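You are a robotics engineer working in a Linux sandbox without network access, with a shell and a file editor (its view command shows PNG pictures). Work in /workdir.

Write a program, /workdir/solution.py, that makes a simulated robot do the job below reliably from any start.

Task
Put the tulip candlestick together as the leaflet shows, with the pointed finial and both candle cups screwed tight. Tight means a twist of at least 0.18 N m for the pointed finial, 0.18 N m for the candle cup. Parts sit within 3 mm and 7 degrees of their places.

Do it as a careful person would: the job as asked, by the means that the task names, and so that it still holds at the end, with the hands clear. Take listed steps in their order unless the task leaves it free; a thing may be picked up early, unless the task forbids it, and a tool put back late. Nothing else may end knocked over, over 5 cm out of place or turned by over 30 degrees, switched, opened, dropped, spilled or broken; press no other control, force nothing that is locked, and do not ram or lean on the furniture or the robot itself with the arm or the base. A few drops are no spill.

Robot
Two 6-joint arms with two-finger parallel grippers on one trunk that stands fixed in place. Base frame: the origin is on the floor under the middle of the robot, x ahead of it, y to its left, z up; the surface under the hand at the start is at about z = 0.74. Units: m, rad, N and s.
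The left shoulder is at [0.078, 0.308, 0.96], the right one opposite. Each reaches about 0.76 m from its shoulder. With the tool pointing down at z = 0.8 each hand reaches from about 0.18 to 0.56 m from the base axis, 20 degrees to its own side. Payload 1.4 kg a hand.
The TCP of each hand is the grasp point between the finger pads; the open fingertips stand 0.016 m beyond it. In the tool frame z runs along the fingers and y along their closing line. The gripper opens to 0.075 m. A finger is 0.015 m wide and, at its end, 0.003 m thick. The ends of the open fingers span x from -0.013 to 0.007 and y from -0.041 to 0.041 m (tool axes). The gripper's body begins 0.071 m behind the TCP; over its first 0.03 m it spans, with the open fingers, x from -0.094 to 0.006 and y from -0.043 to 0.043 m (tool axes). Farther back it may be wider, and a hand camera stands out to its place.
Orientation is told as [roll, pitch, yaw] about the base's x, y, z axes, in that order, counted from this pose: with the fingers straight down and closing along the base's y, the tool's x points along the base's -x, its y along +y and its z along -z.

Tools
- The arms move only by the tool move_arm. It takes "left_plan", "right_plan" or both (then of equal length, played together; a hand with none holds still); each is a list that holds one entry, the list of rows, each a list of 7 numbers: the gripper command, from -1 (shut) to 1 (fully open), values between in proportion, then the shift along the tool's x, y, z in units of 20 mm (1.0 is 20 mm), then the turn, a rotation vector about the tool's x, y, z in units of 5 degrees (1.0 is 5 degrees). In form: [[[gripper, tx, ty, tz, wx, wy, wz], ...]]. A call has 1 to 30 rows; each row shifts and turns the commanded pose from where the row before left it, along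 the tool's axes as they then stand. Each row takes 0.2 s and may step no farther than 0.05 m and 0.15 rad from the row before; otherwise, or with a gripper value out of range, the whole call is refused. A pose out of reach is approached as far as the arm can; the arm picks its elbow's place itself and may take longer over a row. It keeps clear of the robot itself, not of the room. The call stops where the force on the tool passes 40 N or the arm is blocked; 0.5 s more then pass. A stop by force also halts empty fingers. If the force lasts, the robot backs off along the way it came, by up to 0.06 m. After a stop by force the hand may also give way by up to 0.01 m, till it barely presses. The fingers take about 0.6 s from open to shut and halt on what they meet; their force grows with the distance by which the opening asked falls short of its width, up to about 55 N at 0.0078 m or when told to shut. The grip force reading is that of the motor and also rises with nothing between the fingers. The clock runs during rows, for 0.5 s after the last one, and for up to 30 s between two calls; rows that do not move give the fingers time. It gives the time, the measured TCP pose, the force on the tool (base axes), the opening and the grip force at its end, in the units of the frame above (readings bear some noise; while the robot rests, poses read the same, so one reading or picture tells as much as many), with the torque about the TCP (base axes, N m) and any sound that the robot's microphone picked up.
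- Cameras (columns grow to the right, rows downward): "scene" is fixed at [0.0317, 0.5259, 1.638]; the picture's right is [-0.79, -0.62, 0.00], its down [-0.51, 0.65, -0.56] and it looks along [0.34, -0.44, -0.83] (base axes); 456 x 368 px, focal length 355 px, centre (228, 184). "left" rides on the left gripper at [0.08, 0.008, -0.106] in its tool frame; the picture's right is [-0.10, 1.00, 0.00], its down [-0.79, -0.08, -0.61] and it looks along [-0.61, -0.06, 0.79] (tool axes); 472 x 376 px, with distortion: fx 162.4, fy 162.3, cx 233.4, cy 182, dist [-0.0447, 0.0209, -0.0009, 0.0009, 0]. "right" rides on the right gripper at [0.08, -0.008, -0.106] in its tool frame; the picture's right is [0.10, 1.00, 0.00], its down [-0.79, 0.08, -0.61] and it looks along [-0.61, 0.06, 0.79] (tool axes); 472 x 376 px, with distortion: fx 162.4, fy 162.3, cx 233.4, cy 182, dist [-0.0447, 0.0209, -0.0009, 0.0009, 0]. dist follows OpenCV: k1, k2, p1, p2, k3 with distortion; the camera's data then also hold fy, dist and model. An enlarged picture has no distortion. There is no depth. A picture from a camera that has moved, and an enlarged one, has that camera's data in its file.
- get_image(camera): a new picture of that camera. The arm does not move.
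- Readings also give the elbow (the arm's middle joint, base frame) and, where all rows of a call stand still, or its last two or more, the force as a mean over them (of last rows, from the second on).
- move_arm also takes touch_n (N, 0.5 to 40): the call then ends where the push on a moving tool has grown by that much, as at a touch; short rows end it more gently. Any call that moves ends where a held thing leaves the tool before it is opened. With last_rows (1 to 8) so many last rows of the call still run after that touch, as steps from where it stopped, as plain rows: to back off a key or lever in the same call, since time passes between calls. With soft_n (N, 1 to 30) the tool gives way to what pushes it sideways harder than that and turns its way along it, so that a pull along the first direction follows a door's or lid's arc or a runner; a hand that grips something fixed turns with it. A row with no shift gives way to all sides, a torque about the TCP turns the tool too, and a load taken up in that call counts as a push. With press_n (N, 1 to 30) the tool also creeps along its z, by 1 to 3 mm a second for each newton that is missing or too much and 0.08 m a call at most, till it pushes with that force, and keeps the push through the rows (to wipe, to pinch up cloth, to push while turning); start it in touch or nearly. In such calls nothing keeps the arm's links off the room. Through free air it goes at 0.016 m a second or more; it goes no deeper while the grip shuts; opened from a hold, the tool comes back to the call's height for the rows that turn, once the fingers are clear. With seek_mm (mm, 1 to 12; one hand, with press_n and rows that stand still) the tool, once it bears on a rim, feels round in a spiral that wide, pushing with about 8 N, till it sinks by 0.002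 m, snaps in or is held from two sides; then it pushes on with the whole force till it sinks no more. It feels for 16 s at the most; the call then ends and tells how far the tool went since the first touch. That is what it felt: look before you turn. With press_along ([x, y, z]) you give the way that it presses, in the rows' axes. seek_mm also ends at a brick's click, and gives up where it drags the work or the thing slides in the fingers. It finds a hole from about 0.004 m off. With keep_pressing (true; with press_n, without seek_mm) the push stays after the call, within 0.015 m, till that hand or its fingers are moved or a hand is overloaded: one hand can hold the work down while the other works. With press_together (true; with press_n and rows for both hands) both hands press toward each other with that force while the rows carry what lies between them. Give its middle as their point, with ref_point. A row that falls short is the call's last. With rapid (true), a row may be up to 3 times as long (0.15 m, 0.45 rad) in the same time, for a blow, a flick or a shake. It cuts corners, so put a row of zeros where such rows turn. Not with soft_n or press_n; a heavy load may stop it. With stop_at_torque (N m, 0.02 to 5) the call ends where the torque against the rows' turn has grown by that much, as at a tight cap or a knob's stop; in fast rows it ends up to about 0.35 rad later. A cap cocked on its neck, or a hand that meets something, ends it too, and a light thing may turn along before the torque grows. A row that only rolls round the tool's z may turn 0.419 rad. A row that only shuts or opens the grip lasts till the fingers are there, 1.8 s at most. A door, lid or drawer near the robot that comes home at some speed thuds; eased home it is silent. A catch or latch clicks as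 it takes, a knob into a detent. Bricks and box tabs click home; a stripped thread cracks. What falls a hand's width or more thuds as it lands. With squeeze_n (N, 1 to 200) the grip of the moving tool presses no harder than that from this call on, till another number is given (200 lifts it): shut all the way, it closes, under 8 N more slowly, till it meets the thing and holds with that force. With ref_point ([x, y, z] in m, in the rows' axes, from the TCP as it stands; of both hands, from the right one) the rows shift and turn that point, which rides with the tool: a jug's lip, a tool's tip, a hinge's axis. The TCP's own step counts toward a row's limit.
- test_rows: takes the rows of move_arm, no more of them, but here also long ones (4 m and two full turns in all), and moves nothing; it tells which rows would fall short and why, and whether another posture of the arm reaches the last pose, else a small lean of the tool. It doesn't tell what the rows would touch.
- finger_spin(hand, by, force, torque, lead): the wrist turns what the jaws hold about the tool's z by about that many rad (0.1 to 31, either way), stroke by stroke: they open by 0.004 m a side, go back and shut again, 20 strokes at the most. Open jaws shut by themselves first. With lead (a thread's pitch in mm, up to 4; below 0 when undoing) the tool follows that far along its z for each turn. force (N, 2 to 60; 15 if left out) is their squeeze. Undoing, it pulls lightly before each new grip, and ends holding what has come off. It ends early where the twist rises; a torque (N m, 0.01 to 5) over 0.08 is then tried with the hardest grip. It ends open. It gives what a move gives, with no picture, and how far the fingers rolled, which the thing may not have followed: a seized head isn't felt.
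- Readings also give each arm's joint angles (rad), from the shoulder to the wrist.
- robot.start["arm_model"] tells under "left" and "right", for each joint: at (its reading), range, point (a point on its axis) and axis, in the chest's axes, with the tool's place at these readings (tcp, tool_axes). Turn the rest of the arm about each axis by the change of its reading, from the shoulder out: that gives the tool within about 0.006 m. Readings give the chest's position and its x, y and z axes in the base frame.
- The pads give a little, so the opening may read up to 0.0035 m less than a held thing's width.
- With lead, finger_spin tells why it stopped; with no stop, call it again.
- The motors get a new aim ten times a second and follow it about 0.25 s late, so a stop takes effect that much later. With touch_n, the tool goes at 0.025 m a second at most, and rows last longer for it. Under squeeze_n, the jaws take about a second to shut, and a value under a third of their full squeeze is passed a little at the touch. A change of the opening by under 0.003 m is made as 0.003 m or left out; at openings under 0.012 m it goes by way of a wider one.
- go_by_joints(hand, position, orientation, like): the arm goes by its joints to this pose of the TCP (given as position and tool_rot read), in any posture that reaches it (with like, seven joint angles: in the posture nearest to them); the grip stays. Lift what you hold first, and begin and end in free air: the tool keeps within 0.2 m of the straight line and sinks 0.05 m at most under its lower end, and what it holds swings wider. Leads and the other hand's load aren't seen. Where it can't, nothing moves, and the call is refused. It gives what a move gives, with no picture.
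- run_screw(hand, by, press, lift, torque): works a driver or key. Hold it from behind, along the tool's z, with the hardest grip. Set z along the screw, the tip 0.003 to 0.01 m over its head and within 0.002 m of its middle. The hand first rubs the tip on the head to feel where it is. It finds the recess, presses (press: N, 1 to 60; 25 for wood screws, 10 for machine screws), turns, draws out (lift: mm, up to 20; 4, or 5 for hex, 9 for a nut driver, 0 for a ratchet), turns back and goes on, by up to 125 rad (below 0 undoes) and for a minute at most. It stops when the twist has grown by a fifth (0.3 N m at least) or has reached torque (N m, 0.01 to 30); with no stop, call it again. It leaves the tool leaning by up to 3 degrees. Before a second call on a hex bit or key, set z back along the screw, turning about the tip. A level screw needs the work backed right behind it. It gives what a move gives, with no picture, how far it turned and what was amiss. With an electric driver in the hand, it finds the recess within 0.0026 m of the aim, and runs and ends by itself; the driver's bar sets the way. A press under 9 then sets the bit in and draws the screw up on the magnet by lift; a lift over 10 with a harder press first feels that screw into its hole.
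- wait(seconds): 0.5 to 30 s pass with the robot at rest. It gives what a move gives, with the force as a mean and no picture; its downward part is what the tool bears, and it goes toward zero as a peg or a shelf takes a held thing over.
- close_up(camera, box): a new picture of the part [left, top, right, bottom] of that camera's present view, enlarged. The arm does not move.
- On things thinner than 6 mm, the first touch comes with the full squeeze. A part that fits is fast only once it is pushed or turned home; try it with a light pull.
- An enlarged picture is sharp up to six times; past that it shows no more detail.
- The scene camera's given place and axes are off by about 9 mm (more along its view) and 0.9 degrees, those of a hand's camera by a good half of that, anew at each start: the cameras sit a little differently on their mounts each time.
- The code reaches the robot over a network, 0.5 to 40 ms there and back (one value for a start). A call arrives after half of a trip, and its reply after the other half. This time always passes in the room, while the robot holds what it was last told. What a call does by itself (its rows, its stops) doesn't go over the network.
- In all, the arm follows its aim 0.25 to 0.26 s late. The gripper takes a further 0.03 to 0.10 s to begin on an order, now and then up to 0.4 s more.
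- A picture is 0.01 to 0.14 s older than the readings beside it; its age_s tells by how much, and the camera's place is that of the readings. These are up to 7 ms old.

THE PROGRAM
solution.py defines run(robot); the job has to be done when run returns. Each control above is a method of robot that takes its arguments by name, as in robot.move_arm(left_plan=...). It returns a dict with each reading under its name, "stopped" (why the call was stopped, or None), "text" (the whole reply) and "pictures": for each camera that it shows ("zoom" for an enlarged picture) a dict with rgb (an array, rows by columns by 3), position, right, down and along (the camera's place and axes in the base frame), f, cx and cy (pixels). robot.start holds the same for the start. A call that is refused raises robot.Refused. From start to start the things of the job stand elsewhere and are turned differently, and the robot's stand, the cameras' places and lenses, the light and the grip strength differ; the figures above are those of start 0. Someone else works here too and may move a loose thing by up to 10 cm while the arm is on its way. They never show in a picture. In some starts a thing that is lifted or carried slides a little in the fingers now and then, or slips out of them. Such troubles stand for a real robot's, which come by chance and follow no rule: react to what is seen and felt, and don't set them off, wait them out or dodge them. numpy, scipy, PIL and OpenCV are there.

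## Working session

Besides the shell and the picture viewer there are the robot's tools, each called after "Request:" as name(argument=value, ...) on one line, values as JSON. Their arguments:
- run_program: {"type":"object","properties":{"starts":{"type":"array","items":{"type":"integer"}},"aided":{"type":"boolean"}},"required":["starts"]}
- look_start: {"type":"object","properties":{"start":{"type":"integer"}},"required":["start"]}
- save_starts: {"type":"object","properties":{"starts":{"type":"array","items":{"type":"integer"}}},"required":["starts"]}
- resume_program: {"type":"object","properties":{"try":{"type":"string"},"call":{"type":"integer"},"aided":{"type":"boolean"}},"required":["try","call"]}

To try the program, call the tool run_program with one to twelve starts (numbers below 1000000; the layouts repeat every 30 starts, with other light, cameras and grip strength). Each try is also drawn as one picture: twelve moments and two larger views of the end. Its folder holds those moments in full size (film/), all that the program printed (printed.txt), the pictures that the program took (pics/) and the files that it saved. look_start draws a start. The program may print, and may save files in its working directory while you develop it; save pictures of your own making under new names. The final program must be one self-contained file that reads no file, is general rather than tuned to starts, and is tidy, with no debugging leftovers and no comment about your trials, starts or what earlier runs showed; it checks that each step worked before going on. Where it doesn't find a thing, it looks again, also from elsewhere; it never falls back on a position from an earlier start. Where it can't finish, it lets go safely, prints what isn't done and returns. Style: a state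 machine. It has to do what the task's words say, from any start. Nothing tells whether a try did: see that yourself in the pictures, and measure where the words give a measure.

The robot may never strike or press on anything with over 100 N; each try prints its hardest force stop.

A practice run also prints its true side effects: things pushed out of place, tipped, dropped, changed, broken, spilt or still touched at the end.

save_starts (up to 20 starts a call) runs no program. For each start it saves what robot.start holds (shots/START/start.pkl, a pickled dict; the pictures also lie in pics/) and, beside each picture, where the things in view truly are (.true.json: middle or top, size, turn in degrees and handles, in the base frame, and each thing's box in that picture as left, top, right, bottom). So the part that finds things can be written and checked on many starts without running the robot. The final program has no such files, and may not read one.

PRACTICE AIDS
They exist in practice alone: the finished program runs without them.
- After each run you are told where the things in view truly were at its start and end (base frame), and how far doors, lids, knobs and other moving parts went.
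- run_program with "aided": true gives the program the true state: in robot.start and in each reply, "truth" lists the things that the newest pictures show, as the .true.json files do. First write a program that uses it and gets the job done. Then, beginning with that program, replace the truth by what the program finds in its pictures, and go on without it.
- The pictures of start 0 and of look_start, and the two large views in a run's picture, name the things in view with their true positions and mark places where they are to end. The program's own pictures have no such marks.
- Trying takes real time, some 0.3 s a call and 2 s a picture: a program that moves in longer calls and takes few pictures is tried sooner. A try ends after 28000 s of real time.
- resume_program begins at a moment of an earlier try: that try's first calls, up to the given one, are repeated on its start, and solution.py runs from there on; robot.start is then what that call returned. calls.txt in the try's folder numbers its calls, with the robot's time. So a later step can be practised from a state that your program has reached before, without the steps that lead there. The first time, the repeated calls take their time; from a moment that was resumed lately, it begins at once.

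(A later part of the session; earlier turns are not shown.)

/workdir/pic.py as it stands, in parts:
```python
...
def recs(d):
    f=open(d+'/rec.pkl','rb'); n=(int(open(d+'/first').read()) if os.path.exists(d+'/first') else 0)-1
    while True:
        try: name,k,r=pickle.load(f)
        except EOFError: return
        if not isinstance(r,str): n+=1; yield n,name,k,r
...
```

```bash
cd /workdir; grep -v -e settle -e sight -e exam -e creep runs/029_start3/log.txt | cut -c1-200 | tail -90
```

```text
[1269 1346s] TEXT stops so far: 1, the hardest at 40 N
[1270 1347s] TEXT stops so far: 1, the hardest at 40 N
[1271 1348s] TEXT stops so far: 1, the hardest at 40 N
[1272 1349s] TEXT stops so far: 1, the hardest at 40 N
[1273 1350s] TEXT stops so far: 1, the hardest at 40 N
[1276 1351s] TEXT stops so far: 1, the hardest at 40 N
[1277 1353s] TEXT stops so far: 1, the hardest at 40 N
[1278 1354s] TEXT stops so far: 1, the hardest at 40 N
[1281 1356s] TEXT stops so far: 1, the hardest at 40 N
[1281 1356s] SETBACK the fingers did not close on the candle cup [('cup', [346, -272, 765], 108), ('cup', [355, 103, 876], 0)]
Setback: the fingers did not close on the candle cup
[1281 1356s] == recover candle cup real 1934
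[1282 1357s] TEXT stops so far: 1, the hardest at 40 N
[1283 1358s] TEXT stops so far: 1, the hardest at 40 N
[1284 1360s] TEXT stops so far: 1, the hardest at 40 N
[1285 1361s] TEXT stops so far: 1, the hardest at 40 N
[1286 1364s] TEXT stops so far: 1, the hardest at 40 N
[1287 1365s] TEXT stops so far: 1, the hardest at 40 N
[1287 1365s] == find_foot candle cup real 1941
[1288 1367s] TEXT stops so far: 1, the hardest at 40 N
[1291 1367s] == measure_foot candle cup real 1945
[1292 1369s] TEXT stops so far: 1, the hardest at 40 N
[1296 1371s] TEXT stops so far: 1, the hardest at 40 N
[1300 1375s] TEXT stops so far: 1, the hardest at 40 N
[1304 1378s] TEXT stops so far: 1, the hardest at 40 N
[1312 1382s] TEXT stops so far: 1, the hardest at 40 N
[1313 1385s] TEXT stops so far: 1, the hardest at 40 N
[1317 1387s] TEXT stops so far: 1, the hardest at 40 N
[1321 1390s] TEXT stops so far: 1, the hardest at 40 N
[1325 1393s] TEXT stops so far: 1, the hardest at 40 N
[1328 1393s] cal left [-0.5  0.2  0.6 -3.  -2.1 -5.5] [ 1.9 -1.7  3.4]
[1328 1393s] cal right [-0.1  0.6  0.  -2.5  1.8 -3.3] [-1.9  1.7  3.7]
[1328 1393s] misfit [1.7 2.4 0.4 0.6 1.3 0.7 0.5 0.5 0.8 0.4 0.5 1.2 0.4 0.5 0.3 0.3 0.3 0.5 0.4 0.4 0.8 0.2 0.4] [array([647.7,  72.7, 740. ]), array([361.9,  15.7, 740. ]), array([362.9,  15.1, 740.
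[1328 1393s] foot [362.9  15.1 740. ] err[ 9.9 -2.9  0.3] yaw-1.1
[1328 1393s] == review candle cup real 1986
[1329 1397s] TEXT stops so far: 1, the hardest at 40 N
[1329 1397s] watch left [-157.6  242.4  118.8] q [ 23. -37. 143.  33.  67. -17.]
[1330 1400s] TEXT stops so far: 1, the hardest at 40 N
[1330 1400s] watch right [-141.3 -250.6  117.2] q [ 28. -28. 141.  24.  64. -19.]
[1334 1400s]   review 16 sup 0.52 n 3539 [363.9  14.6 739.6] yaw 89.7
[1334 1400s]   review 1 sup 0.64 n 479 [364.7 -70.1 847.9] yaw 89.7
[1334 1400s] == next_step candle cup real 1994
[1334 1400s] == fetch candle cup real 1994
[1335 1405s] TEXT stops so far: 1, the hardest at 40 N
[1338 1407s] TEXT stops so far: 1, the hardest at 40 N
[1339 1408s] TEXT stops so far: 1, the hardest at 40 N
[1340 1409s] TEXT stops so far: 1, the hardest at 40 N
[1341 1410s] TEXT stops so far: 1, the hardest at 40 N
[1342 1411s] TEXT stops so far: 1, the hardest at 40 N
[1345 1412s] TEXT stops so far: 1, the hardest at 40 N
[1346 1414s] TEXT stops so far: 1, the hardest at 40 N
[1347 1415s] TEXT stops so far: 1, the hardest at 40 N
[1350 1417s] TEXT stops so far: 1, the hardest at 40 N
[1350 1417s] SETBACK the fingers did not close on the candle cup [('cup', [346, -273, 765], 108), ('cup', [355, 103, 876], 0)]
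Setback: the fingers did not close on the candle cup
[1350 1417s] == recover candle cup real 2012
[1351 1418s] TEXT stops so far: 1, the hardest at 40 N
[1352 1419s] TEXT stops so far: 1, the hardest at 40 N
[1353 1421s] TEXT stops so far: 1, the hardest at 40 N
[1354 1422s] TEXT stops so far: 1, the hardest at 40 N
[1355 1425s] TEXT stops so far: 1, the hardest at 40 N
[1356 1426s] TEXT stops so far: 1, the hardest at 40 N
[1356 1426s] == review candle cup real 2019
[1357 1428s] TEXT stops so far: 1, the hardest at 40 N
[1357 1428s] watch left [-157.8  243.7  117.7] q [ 23. -37. 144.  32.  67. -17.]
[1358 1431s] TEXT stops so far: 1, the hardest at 40 N
[1358 1431s] watch right [-141.9 -252.5  118.2] q [ 28. -28. 140.  25.  64. -19.]
[1362 1431s]   review 16 sup 0.52 n 3518 [361.9  16.2 739.5] yaw 89.9
[1362 1431s]   review 1 sup 0.62 n 476 [363.  -68.4 847.8] yaw 89.9
[1362 1431s] == next_step candle cup real 2026
[1362 1431s] == fetch candle cup real 2026
[1363 1437s] TEXT stops so far: 1, the hardest at 40 N
[1366 1438s] TEXT stops so far: 1, the hardest at 40 N
[1367 1439s] TEXT stops so far: 1, the hardest at 40 N
[1368 1440s] TEXT stops so far: 1, the hardest at 40 N
[1369 1442s] TEXT stops so far: 1, the hardest at 40 N
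[1370 1443s] TEXT stops so far: 1, the hardest at 40 N
[1373 1444s] TEXT stops so far: 1, the hardest at 40 N
[1374 1445s] TEXT stops so far: 1, the hardest at 40 N
[1375 1446s] TEXT stops so far: 1, the hardest at 40 N
[1378 1448s] TEXT stops so far: 1, the hardest at 40 N
[1378 1448s] SETBACK the fingers did not close on the candle cup [('cup', [346, -273, 765], 107), ('cup', [355, 103, 876], 0)]
Setback: the fingers did not close on the candle cup
[1378 1448s] == finish candle cup real 2043
[1379 1449s] TEXT stops so far: 1, the hardest at 40 N
[1380 1451s] TEXT stops so far: 1, the hardest at 40 N
[1381 1453s] TEXT stops so far: 1, the hardest at 40 N
[1382 1456s] TEXT stops so far: 1, the hardest at 40 N
Not done: candle cup, candle, candle, shade, shade
[1382 1456s] END real 2049
```

```bash
cd /workdir; cat > lg.sh <<'E'
#!/bin/bash
grep -v -e settle -e sight -e exam -e creep -e 'stops so far: [0-9]*, the hardest at [0-9]* N$' -e '^Setback' -e roll $1/log.txt | cut -c1-${2:-190}
E
chmod +x lg.sh; ./lg.sh runs/029_start3 | awk -F'[][ ]' '$2>1060 && $2<1285' 
```

```text
[1069 1111s] TEXT stopped in row 5 (left hand): the torque grew by the amount asked; the commanded pose is now the measured one
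[1074 1112s]   meas [ 0.2  0.6 -0.1] lean0.1 sup 0.53/0.50 dp [0.5 0.9 0.1] w [-0.9  0.9 -1.9] true[ 0.   0.1 -0. ] tilt0 foot[352.  19.]y-90.0
[1090 1127s] == step_done candle cup real 1587
[1090 1127s] == next_step candle cup real 1587
[1090 1127s] == fetch candle cup real 1587
[1115 1154s] took candle cup gap 30.7 miss [-1.6  0.3  8.9] pitch 0 load [1.6 0.  0.1] lean 108
[1116 1156s] == place candle cup real 1635
[1116 1156s] SETBACK the candle cup has to be taken anew [('cup', [431, -85, 772], 109), ('cup', [355, 104, 876], 0)]
[1116 1156s] == put_down candle cup real 1635
[1118 1156s]   inhand sup 0.48 [ 2.  -2.5  0.9] 4deg
[1128 1176s] == recover candle cup real 1661
[1132 1184s] == review candle cup real 1667
[1133 1187s] watch left [-157.1  240.9  116.8] q [ 23. -38. 145.  32.  67. -18.]
[1134 1190s] watch right [-138.  -252.   116.1] q [ 28. -27. 141.  24.  65. -18.]
[1138 1190s]   review 16 sup 0.53 n 3510 [361.2  17.5 739.7] yaw 88.7
[1138 1190s]   review 1 sup 0.61 n 475 [360.  -67.7 847.8] yaw 88.7
[1138 1190s] == next_step candle cup real 1675
[1138 1190s] == fetch candle cup real 1675
[1164 1222s] TEXT stops so far: 1, the hardest at 40 N | stopped in row 3 (right hand): the force on the tool passed its limit at 40 N (the readings are from after the stop); the commanded p
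[1164 1222s] SETBACK the right arm was stopped: stopped in row 3 (right hand): the force on the tool passed its limit at 40 N (the readings are from after the stop); the commanded pose is no
[1164 1222s] == recover candle cup real 1730
[1169 1234s] == review candle cup real 1740
[1170 1237s] watch left [-157.5  241.9  117.8] q [ 22. -38. 144.  32.  67. -18.]
[1171 1240s] watch right [ -64.5 -283.8  112.6] q [ 15. -11. 128.  36.  45. -45.]
[1175 1240s]   review 16 sup 0.52 n 3279 [360.   17.4 739. ] yaw 88.6
[1175 1240s]   review 1 sup 0.62 n 533 [358.4 -67.8 846.8] yaw 88.6
[1175 1240s] == next_step candle cup real 1748
[1175 1240s] == fetch candle cup real 1748
[1202 1274s] took candle cup gap 27.8 miss [  6.7 -11.   -1.8] pitch 46 load [-7.6  0.  11.1] lean 59
[1203 1277s] TEXT the right forearm leant on something, up to 7 N | stops so far: 1, the hardest at 40 N | stopped in row 5 (right hand): the held thing left the tool; the commanded pose is 
[1203 1277s] SETBACK the right arm was stopped: stopped in row 5 (right hand): the held thing left the tool; the commanded pose is now the measured one [('cup', [346, -273, 765], 107), ('cup
[1203 1277s] == recover candle cup real 1820
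[1209 1291s] == review candle cup real 1832
[1210 1294s] watch left [-90.8 277.  117.1] q [  8. -20. 133.  43.  50. -46.]
[1211 1297s] watch right [ -69.3 -280.4  118.4] q [ 17. -14. 129.  35.  47. -44.]
[1215 1297s]   review 16 sup 0.52 n 3054 [361.1  16.2 739.1] yaw 89.9
[1215 1297s]   review 1 sup 0.62 n 486 [362.  -68.5 847.1] yaw 89.9
[1221 1297s]   meas [ 2.4 -2.6 20.7] lean4.2 sup 0.12/0.46 dp [-0.3 -0.4 -0. ] w [ 2.4  2.3 -1.3] true[  3.5 170.   -0. ] tilt0 foot[353.  18.]y-89.0
[1221 1297s] == next_step candle cup real 1846
[1221 1297s] == search candle cup real 1846
[1238 1306s] loose [('shade', 557, -314), ('shade', 556, -229), ('candle', 450, -239), ('candle', 464, -350), ('cup', 372, -284)]
[1238 1306s] == fetch candle cup real 1871
[1254 1326s] SETBACK the fingers did not close on the candle cup [('cup', [346, -272, 765], 108), ('cup', [355, 103, 876], 0)]
[1254 1326s] == recover candle cup real 1893
[1259 1332s] == review candle cup real 1902
[1260 1336s] watch left [-90.7 276.9 116.6] q [  8. -20. 133.  42.  49. -46.]
[1261 1338s] watch right [-140.1 -251.3  117.7] q [ 29. -28. 140.  24.  65. -19.]
[1265 1338s]   review 16 sup 0.52 n 3262 [361.9  16.4 739.7] yaw 89.9
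[1265 1338s]   review 1 sup 0.61 n 422 [363.2 -68.2 847.9] yaw 89.9
[1265 1338s] == next_step candle cup real 1912
[1265 1338s] == fetch candle cup real 1912
[1281 1356s] SETBACK the fingers did not close on the candle cup [('cup', [346, -272, 765], 108), ('cup', [355, 103, 876], 0)]
[1281 1356s] == recover candle cup real 1934
```

```bash
cd /workdir; grep -v -e 'stops so far: [0-9]*, the hardest at [0-9]* N$' runs/029_start3/log.txt | awk -F'[][ ]' '$2>1089 && $2<1256' | cut -c1-260; ls runs/029_start3/ov | awk -F_ '$1>1090 && $1<1256' | tr '\n' ' '
```

```text
[1090 1127s] == step_done candle cup real 1587
[1090 1127s] == next_step candle cup real 1587
[1090 1127s] == fetch candle cup real 1587
[1094 1134s]   exam candle cup [429.5 -93.3 762. ] tilt 107 sup 0.56 score 0.61 n 387 err[ 8.6 -7.3 -2.9] tilt107
[1095 1134s]   exam candle [ 451.3 -211.5  745.1] tilt 0 sup 0.69 score 0.67 n 225 err[ 9.3 -6.3 -0.9]
[1100 1140s]    creep True 0.4 -1.7 -1.5 | -0.2 -2.7 0.3 | -1.3 -1.2 -2.8 | 0.2 -0.6 1.0
[1102 1140s]   exam candle cup [427.8 -91.7 763.3] tilt 108 sup 0.48 score 0.53 n 372 err[ 6.8 -5.5 -1.8] tilt107
[1108 1146s]    creep False -0.0 -1.4 -0.4 | 0.1 -1.4 2.9 | 0.3 -1.4 2.9 | 0.2 -1.2 2.9 | -0.1 -1.1 3.0 | -0.1 -1.0 2.9
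[1110 1146s]   exam candle cup [427.1 -90.7 763.1] tilt 108 sup 0.46 score 0.51 n 370 err[ 6.2 -4.5 -2. ] tilt107
[1114 1151s]    settle r [ 0.3 -1.4  4.3] 0.6
[1115 1154s] took candle cup gap 30.7 miss [-1.6  0.3  8.9] pitch 0 load [1.6 0.  0.1] lean 108
[1116 1156s] == place candle cup real 1635
[1116 1156s] SETBACK the candle cup has to be taken anew [('cup', [431, -85, 772], 109), ('cup', [355, 104, 876], 0)]
[1116 1156s] == put_down candle cup real 1635
[1118 1156s]   inhand sup 0.48 [ 2.  -2.5  0.9] 4deg
[1126 1174s]    creep True 1.1 0.2 0.2 | 0.5 -0.5 0.7 | 0.2 -0.4 0.6 | -0.7 -0.8 0.0 | -0.2 -0.5 -0.5 | 0.1 0.7 1.1 | 0.2 0.3 0.8
[1128 1176s] == recover candle cup real 1661
[1132 1184s] == review candle cup real 1667
[1133 1187s] watch left [-157.1  240.9  116.8] q [ 23. -38. 145.  32.  67. -18.]
[1134 1190s] watch right [-138.  -252.   116.1] q [ 28. -27. 141.  24.  65. -18.]
[1138 1190s]   review 16 sup 0.53 n 3510 [361.2  17.5 739.7] yaw 88.7
[1138 1190s]   review 1 sup 0.61 n 475 [360.  -67.7 847.8] yaw 88.7
[1138 1190s] == next_step candle cup real 1675
[1138 1190s] == fetch candle cup real 1675
[1141 1199s]   exam candle cup [ 353.7 -258.7  771.5] tilt 106 sup 0.47 score 0.52 n 511 err[ 6.  -5.3  0.9] tilt107
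[1142 1199s]   exam candle [ 447.  -208.4  745.5] tilt 1 sup 0.58 score 0.53 n 223 err[ 5.1 -2.8 -0.5]
[1151 1210s]    creep False -1.0 -2.6 -0.4 | -0.1 -1.0 1.1 | -0.2 -1.2 0.4 | -1.5 0.5 2.1 | -0.4 0.8 2.0 | 0.2 0.9 2.1 | 0.5 0.9 2.0 | -0.1 0.4 1.3
[1153 1210s]   exam candle cup [ 353.8 -258.3  771. ] tilt 106 sup 0.42 score 0.47 n 417 err[ 6.1 -4.9  0.3] tilt107
[1164 1222s] TEXT stops so far: 1, the hardest at 40 N | stopped in row 3 (right hand): the force on the tool passed its limit at 40 N (the readings are from after the stop); the commanded pose is now the measured one
[1164 1222s] SETBACK the right arm was stopped: stopped in row 3 (right hand): the force on the tool passed its limit at 40 N (the readings are from after the stop); the commanded pose is now the measured one [('cup', [341, -241, 765], 107), ('cup', [355, 104,
[1164 1222s] == recover candle cup real 1730
[1169 1234s] == review candle cup real 1740
[1170 1237s] watch left [-157.5  241.9  117.8] q [ 22. -38. 144.  32.  67. -18.]
[1171 1240s] watch right [ -64.5 -283.8  112.6] q [ 15. -11. 128.  36.  45. -45.]
[1175 1240s]   review 16 sup 0.52 n 3279 [360.   17.4 739. ] yaw 88.6
[1175 1240s]   review 1 sup 0.62 n 533 [358.4 -67.8 846.8] yaw 88.6
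[1175 1240s] == next_step candle cup real 1748
[1175 1240s] == fetch candle cup real 1748
[1178 1249s]   exam candle cup [ 358.9 -259.2  771.4] tilt 106 sup 0.47 score 0.52 n 513 err[ 5.5 -3.4  0.8] tilt107
[1179 1249s]   exam candle [ 453.9 -210.7  745.3] tilt 1 sup 0.62 score 0.57 n 223 err[ 5.  -1.1 -0.7]
[1184 1256s]    creep True 0.5 0.9 -0.8 | -0.9 -1.4 -0.2 | 0.1 0.1 1.0 | 0.3 0.8 0.7
[1186 1256s]   exam candle cup [ 358.4 -260.2  771.2] tilt 106 sup 0.43 score 0.48 n 416 err[ 5.2 -4.4  0.5] tilt107
[1195 1266s]    creep False 1.1 3.3 2.7 | 1.4 4.0 2.9 | 1.6 3.9 2.7 | 3.0 3.2 2.5 | 2.2 3.2 2.9 | 2.0 2.9 2.9 | 2.1 2.7 3.1 | 2.6 2.8 3.4 | 2.5 2.7 3.6
[1197 1266s]   exam candle cup [ 361.3 -263.   771.2] tilt 107 sup 0.43 score 0.48 n 415 err[ 6.2 -6.2  0.5] tilt107
[1201 1271s]    settle r [ 4.1 -0.2  4.4] 2.1
[1202 1274s] took candle cup gap 27.8 miss [  6.7 -11.   -1.8] pitch 46 load [-7.6  0.  11.1] lean 59
[1203 1277s] TEXT the right forearm leant on something, up to 7 N | stops so far: 1, the hardest at 40 N | stopped in row 5 (right hand): the held thing left the tool; the commanded pose is now the measured one
[1203 1277s] SETBACK the right arm was stopped: stopped in row 5 (right hand): the held thing left the tool; the commanded pose is now the measured one [('cup', [346, -273, 765], 107), ('cup', [355, 103, 876], 0)]
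[1203 1277s] == recover candle cup real 1820
[1209 1291s] == review candle cup real 1832
[1210 1294s] watch left [-90.8 277.  117.1] q [  8. -20. 133.  43.  50. -46.]
[1211 1297s] watch right [ -69.3 -280.4  118.4] q [ 17. -14. 129.  35.  47. -44.]
[1215 1297s]   review 16 sup 0.52 n 3054 [361.1  16.2 739.1] yaw 89.9
[1215 1297s]   review 1 sup 0.62 n 486 [362.  -68.5 847.1] yaw 89.9
[1221 1297s]   meas [ 2.4 -2.6 20.7] lean4.2 sup 0.12/0.46 dp [-0.3 -0.4 -0. ] w [ 2.4  2.3 -1.3] true[  3.5 170.   -0. ] tilt0 foot[353.  18.]y-89.0
[1221 1297s] == next_step candle cup real 1846
[1221 1297s] == search candle cup real 1846
[1225 1306s]   exam shade [ 567.1 -339.3  746.1] tilt 1 sup 0.60 score 0.61 n 699 err[ 6.4 -3.8  0.1]
[1226 1306s]   exam candle [ 440.8 -223.6  746. ] tilt 0 sup 0.24 score 0.12 n 224 err[-6.3  9.6  0. ]
[1227 1306s]   exam shade [ 560.7 -190.4  746.6] tilt 0 sup 0.10 score 0.00 n 709 err[ 8.6 33.5  0.6]
[1228 1306s]   exam candle [ 475.  -333.6  746. ] tilt 1 sup 0.17 score 0.05 n 232 err[19.1 10.9  0. ]
[1229 1306s]   exam candle cup [ 372.2 -283.8  769.4] tilt 107 sup 0.54 score 0.59 n 539 err[ 7.4 -7.  -1.3] tilt107
[1230 1306s]   exam candle cup [ 372.2 -283.7  769.6] tilt 107 sup 0.54 score 0.59 n 540 err[ 7.4 -7.  -1.2] tilt107
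[1231 1306s]   exam candle cup [ 474.2 -469.7  765.6] tilt 108 sup 0.25 score 0.14 n 394 err[ 132.3 -178.1   -5.6] tilt107
[1232 1306s]   exam shade [ 556.  -228.5  745.3] tilt 1 sup 0.60 score 0.60 n 708 err[ 4.3 -4.2 -0.7]
[1233 1306s]   exam shade [ 555.9 -228.6  745.3] tilt 1 sup 0.61 score 0.61 n 708 err[ 4.2 -4.2 -0.7]
[1234 1306s]   exam shade [ 643.8 -224.8  771.7] tilt 82 sup 0.22 score 0.24 n 645 err[ 46.3  -1.4 -13.7]
[1235 1306s]   exam candle [ 450.4 -239.3  745.1] tilt 2 sup 0.66 score 0.61 n 233 err[ 4.5 -5.8 -0.9]
[1236 1306s]   exam candle [ 463.7 -349.9  745.5] tilt 1 sup 0.60 score 0.60 n 236 err[ 7.6 -5.4 -0.6]
[1237 1306s]   exam candle [ 588.  -129.8  755.6] tilt 89 sup 0.33 score 0.37 n 229 err[110.5  93.4 -22. ]
[1238 1306s]   exam candle [ 617.7 -184.2  754.7] tilt 85 sup 0.23 score 0.13 n 224 err[164.5  80.1 -20.8]
[1238 1306s] loose [('shade', 557, -314), ('shade', 556, -229), ('candle', 450, -239), ('candle', 464, -350), ('cup', 372, -284)]
[1238 1306s] == fetch candle cup real 1871
[1241 1314s]   exam candle cup [ 372.1 -282.4  769.2] tilt 107 sup 0.56 score 0.61 n 491 err[ 7.3 -5.8 -1.6] tilt107
[1246 1320s]    creep True 0.5 -0.1 -0.2 | -1.1 -1.0 -0.3 | -2.7 -0.8 -1.3 | 0.4 -0.2 0.2
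[1248 1320s]   exam candle cup [ 371.6 -283.2  769.9] tilt 107 sup 0.55 score 0.60 n 470 err[ 6.8 -6.5 -0.8] tilt107
[1251 1324s]    creep True -1.6 0.6 -1.1 | -2.8 0.2 -0.6 | 0.8 -0.0 -0.5
[1253 1324s]   exam candle cup [ 371.8 -283.   769.6] tilt 107 sup 0.56 score 0.61 n 460 err[ 7.  -6.3 -1.2] tilt107
[1253 1324s]    settle r [ 0.7 -0.3  0.1] 0.4
[1254 1326s] SETBACK the fingers did not close on the candle cup [('cup', [346, -272, 765], 108), ('cup', [355, 103, 876], 0)]
[1254 1326s] == recover candle cup real 1893
1094_exam_cup.jpg 1095_exam_candle.jpg 1102_exam_cup.jpg 1110_exam_cup.jpg 1118_inhand.jpg 1138_rev1.jpg 1138_rev16.jpg 1141_exam_cup.jpg 1142_exam_candle.jpg 1153_exam_cup.jpg 1175_rev1.jpg 1175_rev16.jpg 1178_exam_cup.jpg 1179_exam_candle.jpg 1186_exam_cup.jpg 1197_exam_cup.jpg 1215_rev1.jpg 1215_rev16.jpg 1221_meas.jpg 1225_exam_shade.jpg 1226_exam_candle.jpg 1227_exam_shade.jpg 1228_exam_candle.jpg 1229_exam_cup.jpg 1230_exam_cup.jpg 1231_exam_cup.jpg 1232_exam_shade.jpg 1233_exam_shade.jpg 1234_exam_shade.jpg 1235_exam_candle.jpg 1236_exam_candle.jpg 1237_exam_candle.jpg 1238_exam_candle.jpg 1241_exam_cup.jpg 1248_exam_cup.jpg 1253_exam_cup.jpg 
```

```bash
cd /workdir; cat mont.py pic.py mv.py
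```

```text
import sys
from PIL import Image, ImageDraw
def mont(files, out, cols=3, scale=1.0, label=True):
    ims=[Image.open(f).convert('RGB') for f in files]
    w=int(max(i.width for i in ims)*scale); h=int(max(i.height for i in ims)*scale)
    rows=(len(ims)+cols-1)//cols
    M=Image.new('RGB',(w*cols,h*rows))
    for k,i in enumerate(ims):
        i=i.resize((int(i.width*scale),int(i.height*scale)),Image.LANCZOS)
        if label:
            ImageDraw.Draw(i).text((3,3),'/'.join(files[k].split('/')[-3:])[-48:],fill=(255,255,0))
        M.paste(i,((k%cols)*w,(k//cols)*h))
    M.save(out)
if __name__=='__main__':
    mont(sys.argv[4:],sys.argv[1],int(sys.argv[2]),float(sys.argv[3]))
import sys,pickle,dev,numpy as np,cv2,os
def recs(d):
    f=open(d+'/rec.pkl','rb'); n=(int(open(d+'/first').read()) if os.path.exists(d+'/first') else 0)-1
    while True:
        try: name,k,r=pickle.load(f)
        except EOFError: return
        if not isinstance(r,str): n+=1; yield n,name,k,r
def get(d,ns):
    out={}
    for n,name,k,r in recs(d):
        if n in ns and r.get('pictures'): out[n]=list(dev.unpack(r)['pictures'].values())[0]
    return [out[n] for n in ns if n in out]
def tile(ims,out='/workdir/tmp/a.png',cols=3,scale=1):
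    ims=[cv2.resize(i,None,fx=scale,fy=scale,interpolation=cv2.INTER_AREA) for i in ims]
    h=max(i.shape[0] for i in ims); w=max(i.shape[1] for i in ims); M=np.zeros((h*((len(ims)+cols-1)//cols),w*min(cols,len(ims)),3),np.uint8)
    for k,i in enumerate(ims): M[k//cols*h:k//cols*h+i.shape[0],k%cols*w:k%cols*w+i.shape[1]]=i
    cv2.imwrite(out,M[...,::-1])
if __name__=='__main__':
    tile([p['rgb'] for p in get(sys.argv[1],[int(a) for a in sys.argv[2:]])])
import pic,numpy as np,sys
np.set_printoptions(precision=3,suppress=True,linewidth=200)
d,lo,hi=sys.argv[1],int(sys.argv[2]),int(sys.argv[3])
for n,name,k,r in pic.recs(d):
    if n>hi: break
    if lo<=n and name=='move_arm':
        s='left' if 'left_plan' in k else 'right'
        rows=np.array(k[s+'_plan'][0]); o={a:b for a,b in k.items() if 'plan' not in a}
        print(n,s[0],len(rows),f'g{rows[-1,0]:.1f} wz{rows[:,6].sum()*5:.0f}',r['t'],(np.array(r[s+'_position'])*1e3).round(1),f"yaw{np.degrees(r[s+'_tool_rot'][2]):.0f}",'F',r[s+'_wrist_force'],'M',r[s+'_moment'],r[s+'_finger_gap'],r[s+'_grasp_force'],o,(r['stopped'] or '')[:50],r.get('sound') or '')
```

```bash
cd /workdir; python3 mv.py runs/029_start3 1150 1166; python3 mv.py runs/029_start3 1196 1204;  python3 mv.py runs/029_start3 1250 1255; o=runs/029_start3/ov; python3 mont.py tmp/a.png 3 0.5 $o/1110_exam_cup.jpg $o/1141_exam_cup.jpg $o/1153_exam_cup.jpg $o/1197_exam_cup.jpg $o/1241_exam_cup.jpg $o/1253_exam_cup.jpg
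```

```text
1150 r 3 g0.5 wz0 1208.5 [ 320.  -231.3  774. ] yaw130 F [-4.2, 1.3, 8.2] M [0.8, 0.44, 0.38] 0.0558 0.0 {}  
1151 r 3 g0.5 wz1 1209.6 [ 319.4 -231.8  773.4] yaw129 F [-5.8, 1.2, 9.3] M [0.81, 0.41, 0.41] 0.0558 0.1 {}  
1154 r 3 g0.5 wz0 1210.9 [ 319.7 -231.9  773. ] yaw129 F [-7.0, 2.3, 14.8] M [1.31, 0.68, 0.56] 0.0555 0.0 {}  
1155 r 3 g0.5 wz0 1212.0 [ 320.1 -231.9  773. ] yaw129 F [-9.1, 1.6, 17.1] M [1.66, 0.77, 0.77] 0.0555 0.0 {}  
1156 r 3 g0.5 wz0 1213.2 [ 325.  -232.1  773.5] yaw127 F [-10.8, 0.5, 21.0] M [2.05, 0.94, 0.84] 0.0555 0.0 {}  
1157 r 3 g0.5 wz-1 1214.3 [ 325.  -232.2  773.3] yaw127 F [-10.0, 2.1, 22.2] M [2.17, 1.01, 0.82] 0.0555 0.0 {}  
1158 r 3 g0.5 wz-1 1215.4 [ 325.  -232.4  772.4] yaw127 F [-9.1, 1.2, 24.2] M [2.22, 1.02, 0.7] 0.0555 0.1 {}  
1159 r 3 g0.5 wz-1 1216.5 [ 325.6 -232.5  771.4] yaw127 F [-9.3, 1.4, 25.9] M [2.57, 1.15, 0.84] 0.0555 0.0 {}  
1160 r 3 g0.5 wz-1 1217.6 [ 325.7 -232.6  771.2] yaw127 F [-9.2, 1.6, 28.0] M [2.71, 1.23, 0.78] 0.0555 0.0 {}  
1161 r 3 g0.5 wz-1 1218.8 [ 326.1 -232.7  771. ] yaw128 F [-11.2, 1.3, 31.8] M [3.03, 1.31, 0.86] 0.0555 0.0 {}  
1162 r 3 g0.5 wz-1 1219.9 [ 325.1 -234.   769.1] yaw128 F [-10.6, 1.0, 32.4] M [3.02, 1.36, 0.88] 0.0555 0.0 {}  
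1163 r 3 g0.5 wz-0 1221.0 [ 325.3 -234.2  769. ] yaw128 F [-12.0, 0.5, 34.7] M [3.41, 1.49, 0.94] 0.0555 0.1 {}  
1164 r 3 g0.5 wz-0 1222.0 [ 327.3 -233.8  777.4] yaw127 F [-0.1, 0.7, 4.4] M [0.32, 0.11, 0.05] 0.056 0.1 {} stopped in row 3 (right hand): the force on the to 
1165 r 4 g0.5 wz0 1223.3 [ 300.4 -211.8  802.6] yaw129 F [0.2, -0.4, -0.8] M [0.02, 0.0, 0.03] 0.056 0.0 {}  
1166 r 28 g0.5 wz131 1229.6 [ 304.1 -295.9  989. ] yaw-3 F [1.9, -0.5, 1.1] M [-0.05, 0.05, -0.01] 0.056 0.0 {}  
1198 r 4 g0.5 wz-0 1267.4 [ 339.  -237.3  771.5] yaw125 F [-7.7, 5.5, 23.2] M [2.15, 0.85, 0.59] 0.0558 0.0 {}  
1199 r 3 g0.5 wz-2 1268.5 [ 338.6 -237.7  771.1] yaw125 F [-7.9, 4.9, 25.9] M [2.51, 0.93, 0.6] 0.0558 0.1 {}  
1200 r 3 g0.5 wz-1 1269.6 [ 337.9 -238.5  770.4] yaw125 F [-7.5, 4.3, 28.2] M [2.62, 0.96, 0.57] 0.056 0.1 {}  
1201 r 3 g0.5 wz-1 1270.8 [ 336.6 -240.1  769.4] yaw125 F [-4.4, 3.0, 28.8] M [2.68, 0.95, 0.36] 0.056 0.0 {}  
1202 r 1 g-1.0 wz0 1274.5 [ 343.3 -235.3  770.7] yaw124 F [0.0, 4.5, 24.3] M [1.95, 1.12, -0.31] 0.0278 16.0 {'squeeze_n': 20}  
1203 r 5 g-1.0 wz-0 1276.8 [ 306.9 -262.9  770.3] yaw135 F [-0.4, 0.9, -1.8] M [0.0, -0.06, 0.0] 0.0 32.1 {} stopped in row 5 (right hand): the held thing left 
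1204 r 9 g-1.0 wz0 1279.1 [ 306.7 -262.8  770.1] yaw135 F [0.7, 0.6, 0.0] M [0.01, 0.01, 0.01] 0.0 31.2 {'squeeze_n': 20}  
1250 r 3 g0.5 wz0 1322.6 [ 330.2 -271.3  769.2] yaw-14 F [-1.1, 0.7, 0.7] M [0.0, 0.01, -0.02] 0.0558 0.2 {}  
1251 r 3 g0.5 wz-0 1323.7 [ 334.2 -271.6  767.7] yaw-14 F [-0.1, -0.6, 0.1] M [0.0, 0.04, 0.02] 0.0558 0.1 {}  
1254 r 1 g-1.0 wz0 1326.0 [ 334.4 -270.9  767.8] yaw-14 F [-1.3, 0.0, 0.6] M [0.03, -0.02, 0.02] 0.0398 16.5 {'squeeze_n': 20}  
1255 r 1 g0.6 wz0 1327.3 [ 334.4 -271.3  767.8] yaw-14 F [-0.4, -0.1, 0.5] M [-0.02, 0.07, -0.06] 0.0617 0.0 {'squeeze_n': 200}  
```

View /workdir/tmp/a.png

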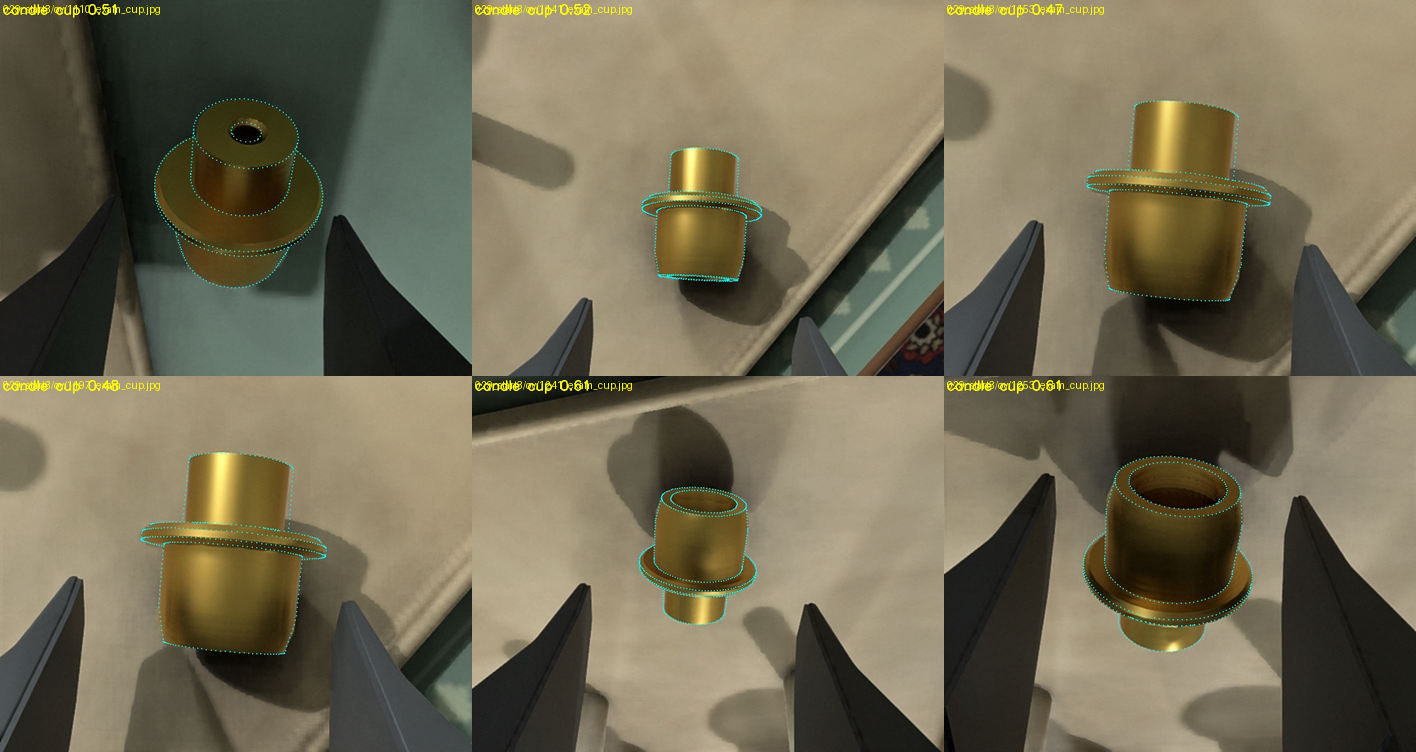

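```bash
cd /workdir; ./lg.sh runs/029_start4 230 | tail -75; ./lg.sh runs/029_start3 200 | grep -n -e SETBACK -e DROPPED -e took -e mount -e 'cal ' -e misfit | head -70
```

```text
[0 0s] == prepare ball real 0
[4 2s] mount left [ 5.2  3.8 -4.7] [-0.3 -0.1 -0.3] [100.  104.8 107.5]
[8 4s] mount right [ 2.9  0.9 -3.8] [-0.3  0.   0.1] [84.4 87.8 90.6]
[8 4s] == find_foot ball real 6
[12 6s] == measure_foot ball real 9
[53 36s] cal left [-0.8  0.1  0.6  3.  -1.5 -3.5] [6.6 1.7 0.3]
[53 36s] cal right [ 0.7 -0.2  1.1 -1.8  0.4 -0.1] [-6.6 -1.7  3.3]
[53 36s] misfit [1.7 0.5 0.4 0.5 1.2 1.1 0.4 0.6 0.3 1.2] [array([470.6,  89.6, 740. ])]
[53 36s] foot [470.6  89.6 740. ] err[-6.4  2.6  0.3] yaw0.0
[53 36s] == find_parts ball real 64
[66 42s] loose [('dish', 491, 392), ('finial', 355, 380), ('dish', 451, 472)]
[74 45s] loose [('dish', 491, 392), ('finial', 355, 380), ('dish', 451, 472), ('arm', 397, 288)]
[82 48s] loose [('dish', 491, 392), ('finial', 355, 380), ('dish', 451, 472), ('arm', 397, 288), ('collar', 270, 368), ('ball', 260, 446)]
[96 50s] loose [('dish', 491, 392), ('finial', 355, 380), ('dish', 451, 472), ('arm', 397, 288), ('collar', 270, 368), ('ball', 260, 446), ('cup', 280, -319), ('cup', 269, -208), ('shade', 473, -301), ('shade', 463, -190), ('candl
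[101 54s] loose [('dish', 491, 392), ('finial', 355, 380), ('dish', 451, 472), ('arm', 397, 288), ('collar', 270, 368), ('ball', 260, 446), ('cup', 280, -319), ('cup', 269, -208), ('shade', 473, -301), ('shade', 463, -190), ('cand
[101 54s] == move_foot ball real 94
[104 58s] spot [355.   0. 740.]
[121 73s] took foot gap 15.7 miss [-0.5  0.4  1.3] pitch 30 load [ 0.5 -0.   2.7] lean 30
[127 84s] == measure_foot ball real 123
[160 109s] cal left [-0.8  0.   0.7  3.  -1.4 -3.7] [ 6.8  3.  -0.3]
[160 109s] cal right [ 0.9  0.3  0.9 -2.   0.3 -0.5] [-6.8 -3.   6.2]
[160 109s] misfit [1.8 0.5 0.4 0.7 1.1 1.  0.4 1.  0.5 1.1 0.6 0.9 0.5 1.1 0.3 0.6 0.4 0.4] [array([470.2,  90.7, 740. ]), array([346.4,  13.4, 740. ])]
[160 109s] foot [346.4  13.4 740. ] err[-6.6  1.4  0.3] yaw0.0
[160 109s] == find_parts ball real 161
[160 109s] == move_foot ball real 161
[160 109s] == next_step ball real 161
[160 109s] == fetch ball real 161
[170 119s] SETBACK the ball is not where it was [('ball', [326, 435, 767], 0)]
[170 119s] == recover ball real 173
[175 128s] == review ball real 182
[176 131s] watch right [-134.7 -255.6  117.1] q [ 28. -28. 139.  25.  65. -22.]
[177 134s] watch left [-140.   253.4  118.2] q [ 28. -37. 142.  26.  68. -19.]
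[181 134s]   review 3 sup 0.60 n 1370 [346.9  12.7 739.6] yaw 80.1
[187 134s]   meas [-0.4  2.1 91.9] lean1.6 sup 0.11/0.51 dp [-0.7  1.5  0.9] w [-0.2 -2.4  0.2] true[-27. 423. -22.] tilt0 foot[353.  12.]y-100.0
[187 134s] == next_step ball real 192
[187 134s] == search ball real 192
[193 141s] loose [('dish', 491, 392), ('finial', 355, 380), ('dish', 451, 472), ('arm', 397, 288), ('collar', 270, 368), ('cup', 280, -319), ('cup', 269, -208), ('shade', 473, -301), ('shade', 463, -190), ('candle', 369, -311), ('
[193 141s] == fetch ball real 202
[209 158s] took ball gap 49.3 miss [0.5 0.4 1. ] pitch 12 load [-0.2  0.   9.5] lean 12
[210 160s] == place ball real 222
[211 163s] watch right [-122.9 -230.4  106.7] q [ 32. -21. 141.  14.  68. -18.]
[212 167s] TEXT heard: thud
[212 167s] DROPPED ball at [408.  195.3 912.7]
[212 167s] SETBACK injected drop [('ball', [457, -87, 766], 119)]
[212 167s] == recover ball real 232
[218 183s] == review ball real 244
[219 186s] watch right [ -64.2 -282.8  120.4] q [ 16. -14. 127.  36.  49. -47.]
[220 189s] watch left [-139.9  251.3  117.7] q [ 29. -36. 143.  25.  68. -18.]
[224 189s]   review 3 sup 0.56 n 1382 [347.1  12.8 739.7] yaw 80.9
[230 189s]   meas [-2.5  3.7 92.5] lean3.4 sup 0.14/0.50 dp [-2.1  3.5  1.3] w [ 1.4 -3.1  0.5] true[100. -96. -24.] tilt130 foot[353.  12.]y-100.0
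[230 189s] == next_step ball real 256
[230 189s] == search ball real 256
[236 196s] loose [('dish', 491, 392), ('finial', 355, 380), ('dish', 451, 472), ('arm', 397, 288), ('collar', 270, 368), ('cup', 280, -319), ('cup', 269, -208), ('shade', 473, -301), ('shade', 463, -190), ('candle', 369, -311), ('
[236 196s] == fetch ball real 269
[251 215s] took ball gap 51.4 miss [ 1.1  0.4 -0.8] pitch 15 load [-1.5  0.   8.4] lean 35
[252 217s] == place ball real 294
[252 217s] SETBACK the left hand has no place to watch from [('ball', [446, -88, 785], 129)]
[252 217s] == recover ball real 294
[254 221s] == place ball real 300
[254 221s] SETBACK the left hand has no place to watch from [('ball', [446, -88, 824], 129)]
[254 221s] == recover ball real 300
[256 225s] == put_down ball real 306
[258 225s] SETBACK there is no place to put the ball down [('ball', [447, -87, 865], 129)]
[258 225s] == recover ball real 308
[260 229s] == place ball real 314
[260 229s] SETBACK the left hand has no place to watch from [('ball', [448, -87, 881], 129)]
[260 229s] == recover ball real 315
[261 231s] == put_down ball real 320
[263 231s] SETBACK there is no place to put the ball down [('ball', [448, -87, 881], 129)]
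[263 231s] == finish ball real 322
[263 231s] == put_down ball real 322
[265 231s] SETBACK there is no place to put the ball down [('ball', [448, -87, 881], 129)]
[266 234s] TEXT heard: thud
Not done: ball, collar, arm, finial, drip dish, drip dish, candle cup, candle cup, candle, candle, shade, shade
[268 240s] END real 337
2:[4 2s] mount left [0. 0. 0.] [0. 0. 0.] [101.9 106.6 106.5]
3:[8 4s] mount left [0. 0. 0.] [0. 0. 0.] [103.8 108.3 109.5]
4:[12 6s] mount left [0. 0. 0.] [0. 0. 0.] [87.1 93.5 91.3]
5:[12 6s] SETBACK the left camera does not show the fingers [('ball', [380, 478, 767], 0)]
8:[21 13s] mount left [0. 0. 0.] [0. 0. 0.] [ 93.9 101.6  99.1]
9:[25 15s] mount left [ 0.7  7.1 12.8] [-0.1 -0.  -0.5] [100.  106.6 106.5]
10:[29 16s] mount right [1.5 5.7 0.6] [-0.4  0.  -0.1] [113.7 113.  112.7]
13:[70 47s] cal left [ -2.6 -11.9   5.9  12.    2.2   5.9] [ 40.3   0.4 -14.2]
14:[70 47s] cal right [ 6.9 -0.3  0.3 -1.9  1.6 -3.1] [-40.3  -0.4  -0.2]
15:[70 47s] misfit [23.8 22.3  2.8 32.1 29.6  0.6  0.4  0.5  0.5] [array([557.2, 138.9, 740. ])]
16:[70 47s] SETBACK the views of the foot disagree [('ball', [380, 478, 767], 0)]
20:[112 82s] cal left [-0.2  0.3  0.7 -3.  -2.  -5.1] [1.7 0.4 5.4]
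21:[112 82s] cal right [ 0.2  0.4 -0.1 -2.1  1.7 -3. ] [-1.7 -0.4  2.6]
22:[112 82s] misfit [1.9 2.  0.4 0.6 1.4 0.7 0.4 0.4] [array([645.3,  73.2, 740. ])]
30:[164 115s] took foot gap 15.5 miss [-1.2  0.3  1.1] pitch 42 load [0.2 0.  1.7] lean 42
32:[203 153s] cal left [-0.5  0.2  0.6 -3.  -2.  -5.4] [ 1.9 -1.6  3.6]
33:[203 153s] cal right [-0.1  0.6 -0.1 -2.4  1.8 -3.2] [-1.9  1.6  3.4]
34:[203 153s] misfit [1.8 2.3 0.5 0.6 1.3 0.7 0.5 0.4 0.9 0.6 0.5 1.1 0.5 0.6 0.3 0.3] [array([647.7,  73. , 740. ]), array([361.9,  16. , 740. ])]
40:[219 170s] took ball gap 51.0 miss [2.  0.  2.5] pitch 12 load [-2.4  0.   5. ] lean 12
43:[222 178s] DROPPED ball at [444.5 329.3 897.5]
44:[222 178s] SETBACK injected drop [('ball', [423, 313, 770], 102)]
55:[262 225s] took ball gap 51.5 miss [1.5 0.2 1.2] pitch 35 load [-1.5 -0.   7.8] lean 42
67:[316 275s] took collar gap 31.5 miss [-0.9 -0.7  0.8] pitch 12 load [0.9 0.  7.2] lean 12
71:[319 285s] DROPPED collar at [415.6 158.2 903.7]
72:[319 285s] SETBACK injected drop [('collar', [407, 174, 752], 0)]
84:[359 327s] took collar gap 31.5 miss [-1.5  0.4  0. ] pitch 12 load [1.8 0.  9.4] lean 13
96:[414 372s] took arm gap 28.0 miss [-1.5  0.4 -0.6] pitch 12 load [ 1.6 -0.   9.6] lean 12
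100:[417 377s] SETBACK the left arm was stopped: stopped in row 4 (left hand): the held thing left the tool; the commanded pose is now the measured one [('arm', [440, 273, 764], 0)]
112:[459 422s] took arm gap 28.0 miss [0.3 0.3 1.8] pitch 12 load [0.1 0.  8.6] lean 12
124:[518 472s] took finial gap 29.0 miss [0.3 0.7 0.3] pitch 12 load [-0.3 -0.   5.7] lean 12
128:[521 479s] DROPPED finial at [461.5 226.8 902.9]
129:[521 479s] SETBACK injected drop [('finial', [453, 249, 768], 0)]
141:[565 526s] took finial gap 29.3 miss [1.  0.7 1.9] pitch 12 load [-0.7 -0.   5.5] lean 12
155:[667 674s] TEXT stopped in row 19 (left hand): the torque grew by the amount asked; the commanded pose is now the measured one
160:[702 705s] took drip dish gap 57.3 miss [-0.9  0.2  0.5] pitch 20 load [0.9 0.  8.5] lean 21
164:[705 712s] DROPPED drip dish at [578.4 288.9 894.5]
165:[705 712s] SETBACK injected drop [('dish', [542, 297, 754], 0), ('dish', [574, 343, 754], 0)]
177:[752 758s] took drip dish gap 56.8 miss [-0.5  0.4  0.4] pitch 12 load [ 0.8  0.  10.1] lean 13
188:[808 816s] took drip dish gap 56.8 miss [1.  0.1 3. ] pitch 12 load [-1. -0.  6.] lean 12
192:[811 825s] DROPPED drip dish at [424.6 130.1 915.2]
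193:[811 825s] SETBACK injected drop [('dish', [349, -67, 856], 0), ('dish', [425, 139, 748], 0)]
205:[853 871s] took drip dish gap 56.3 miss [ 0.7 -0.4  2.7] pitch 0 load [-0.8  0.   7.8] lean 1
216:[912 922s] took candle cup gap 30.0 miss [ 0.7 -1.5  1.4] pitch 20 load [-0.7  0.   7.6] lean 20
220:[915 930s] DROPPED candle cup at [404.4 -75.2 932.6]
221:[915 930s] SETBACK injected drop [('cup', [440, -87, 759], 107), ('cup', [359, -322, 766], 0)]
235:[964 977s] took candle cup gap 30.0 miss [ 2.4 -0.9  1. ] pitch 20 load [-1.9  0.   9.4] lean 20
248:[1045 1090s] TEXT stopped in row 5 (left hand): the torque grew by the amount asked; the commanded pose is now the measured one
250:[1069 1111s] TEXT stopped in row 5 (left hand): the torque grew by the amount asked; the commanded pose is now the measured one
255:[1115 1154s] took candle cup gap 30.7 miss [-1.6  0.3  8.9] pitch 0 load [1.6 0.  0.1] lean 108
257:[1116 1156s] SETBACK the candle cup has to be taken anew [('cup', [431, -85, 772], 109), ('cup', [355, 104, 876], 0)]
269:[1164 1222s] SETBACK the right arm was stopped: stopped in row 3 (right hand): the force on the tool passed its limit at 40 N (the readings are from after the stop); the commanded pose is now the meas
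278:[1202 1274s] took candle cup gap 27.8 miss [  6.7 -11.   -1.8] pitch 46 load [-7.6  0.  11.1] lean 59
280:[1203 1277s] SETBACK the right arm was stopped: stopped in row 5 (right hand): the held thing left the tool; the commanded pose is now the measured one [('cup', [346, -273, 765], 107), ('cup', [355, 1
292:[1254 1326s] SETBACK the fingers did not close on the candle cup [('cup', [346, -272, 765], 108), ('cup', [355, 103, 876], 0)]
301:[1281 1356s] SETBACK the fingers did not close on the candle cup [('cup', [346, -272, 765], 108), ('cup', [355, 103, 876], 0)]
305:[1328 1393s] cal left [-0.5  0.2  0.6 -3.  -2.1 -5.5] [ 1.9 -1.7  3.4]
306:[1328 1393s] cal right [-0.1  0.6  0.  -2.5  1.8 -3.3] [-1.9  1.7  3.7]
307:[1328 1393s] misfit [1.7 2.4 0.4 0.6 1.3 0.7 0.5 0.5 0.8 0.4 0.5 1.2 0.4 0.5 0.3 0.3 0.3 0.5 0.4 0.4 0.8 0.2 0.4] [array([647.7,  72.7, 740. ]), array([361.9,  15.7, 740. ]), array([362.9,  15.1, 740.
316:[1350 1417s] SETBACK the fingers did not close on the candle cup [('cup', [346, -273, 765], 108), ('cup', [355, 103, 876], 0)]
325:[1378 1448s] SETBACK the fingers did not close on the candle cup [('cup', [346, -273, 765], 107), ('cup', [355, 103, 876], 0)]
```

```bash
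cd /workdir; python3 pic.py runs/029_start3 2 4 8 12 25 29; python3 - <<'E'
import pic
for n,name,k,r in pic.recs('runs/029_start3'):
    if n>30: break
    print(n,name,{a:b for a,b in k.items() if 'plan' not in a})
E
```

```text
0 start {}
1 move_arm {}
2 get_image {'camera': 'left'}
3 get_image {'camera': 'left'}
4 close_up {'camera': 'left', 'box': [162.9483006876274, 127.85264251704285, 313.2843831494768, 247.61189464766863]}
5 move_arm {}
6 get_image {'camera': 'left'}
7 get_image {'camera': 'left'}
8 close_up {'camera': 'left', 'box': [162.84653090856466, 127.84848364530338, 313.16823524361166, 247.59628201390012]}
9 move_arm {}
10 get_image {'camera': 'left'}
11 get_image {'camera': 'left'}
12 close_up {'camera': 'left', 'box': [163.02367808809146, 127.91313354583974, 313.25873613663913, 247.59190860146248]}
13 move_arm {}
14 move_arm {}
15 move_arm {'squeeze_n': 200}
16 move_arm {}
17 move_arm {'squeeze_n': 200}
18 move_arm {}
19 get_image {'camera': 'left'}
20 get_image {'camera': 'left'}
21 close_up {'camera': 'left', 'box': [162.97109576711796, 127.83056888570101, 313.30246122465746, 247.58606340272402]}
22 move_arm {}
23 get_image {'camera': 'left'}
24 get_image {'camera': 'left'}
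25 close_up {'camera': 'left', 'box': [162.98357709283403, 127.83525295268186, 313.3170910275678, 247.59245896848677]}
26 move_arm {}
27 get_image {'camera': 'right'}
28 get_image {'camera': 'right'}
29 close_up {'camera': 'right', 'box': [152.72701717927936, 126.84907734451009, 302.5173047348857, 246.17354370236603]}
30 move_arm {}
```

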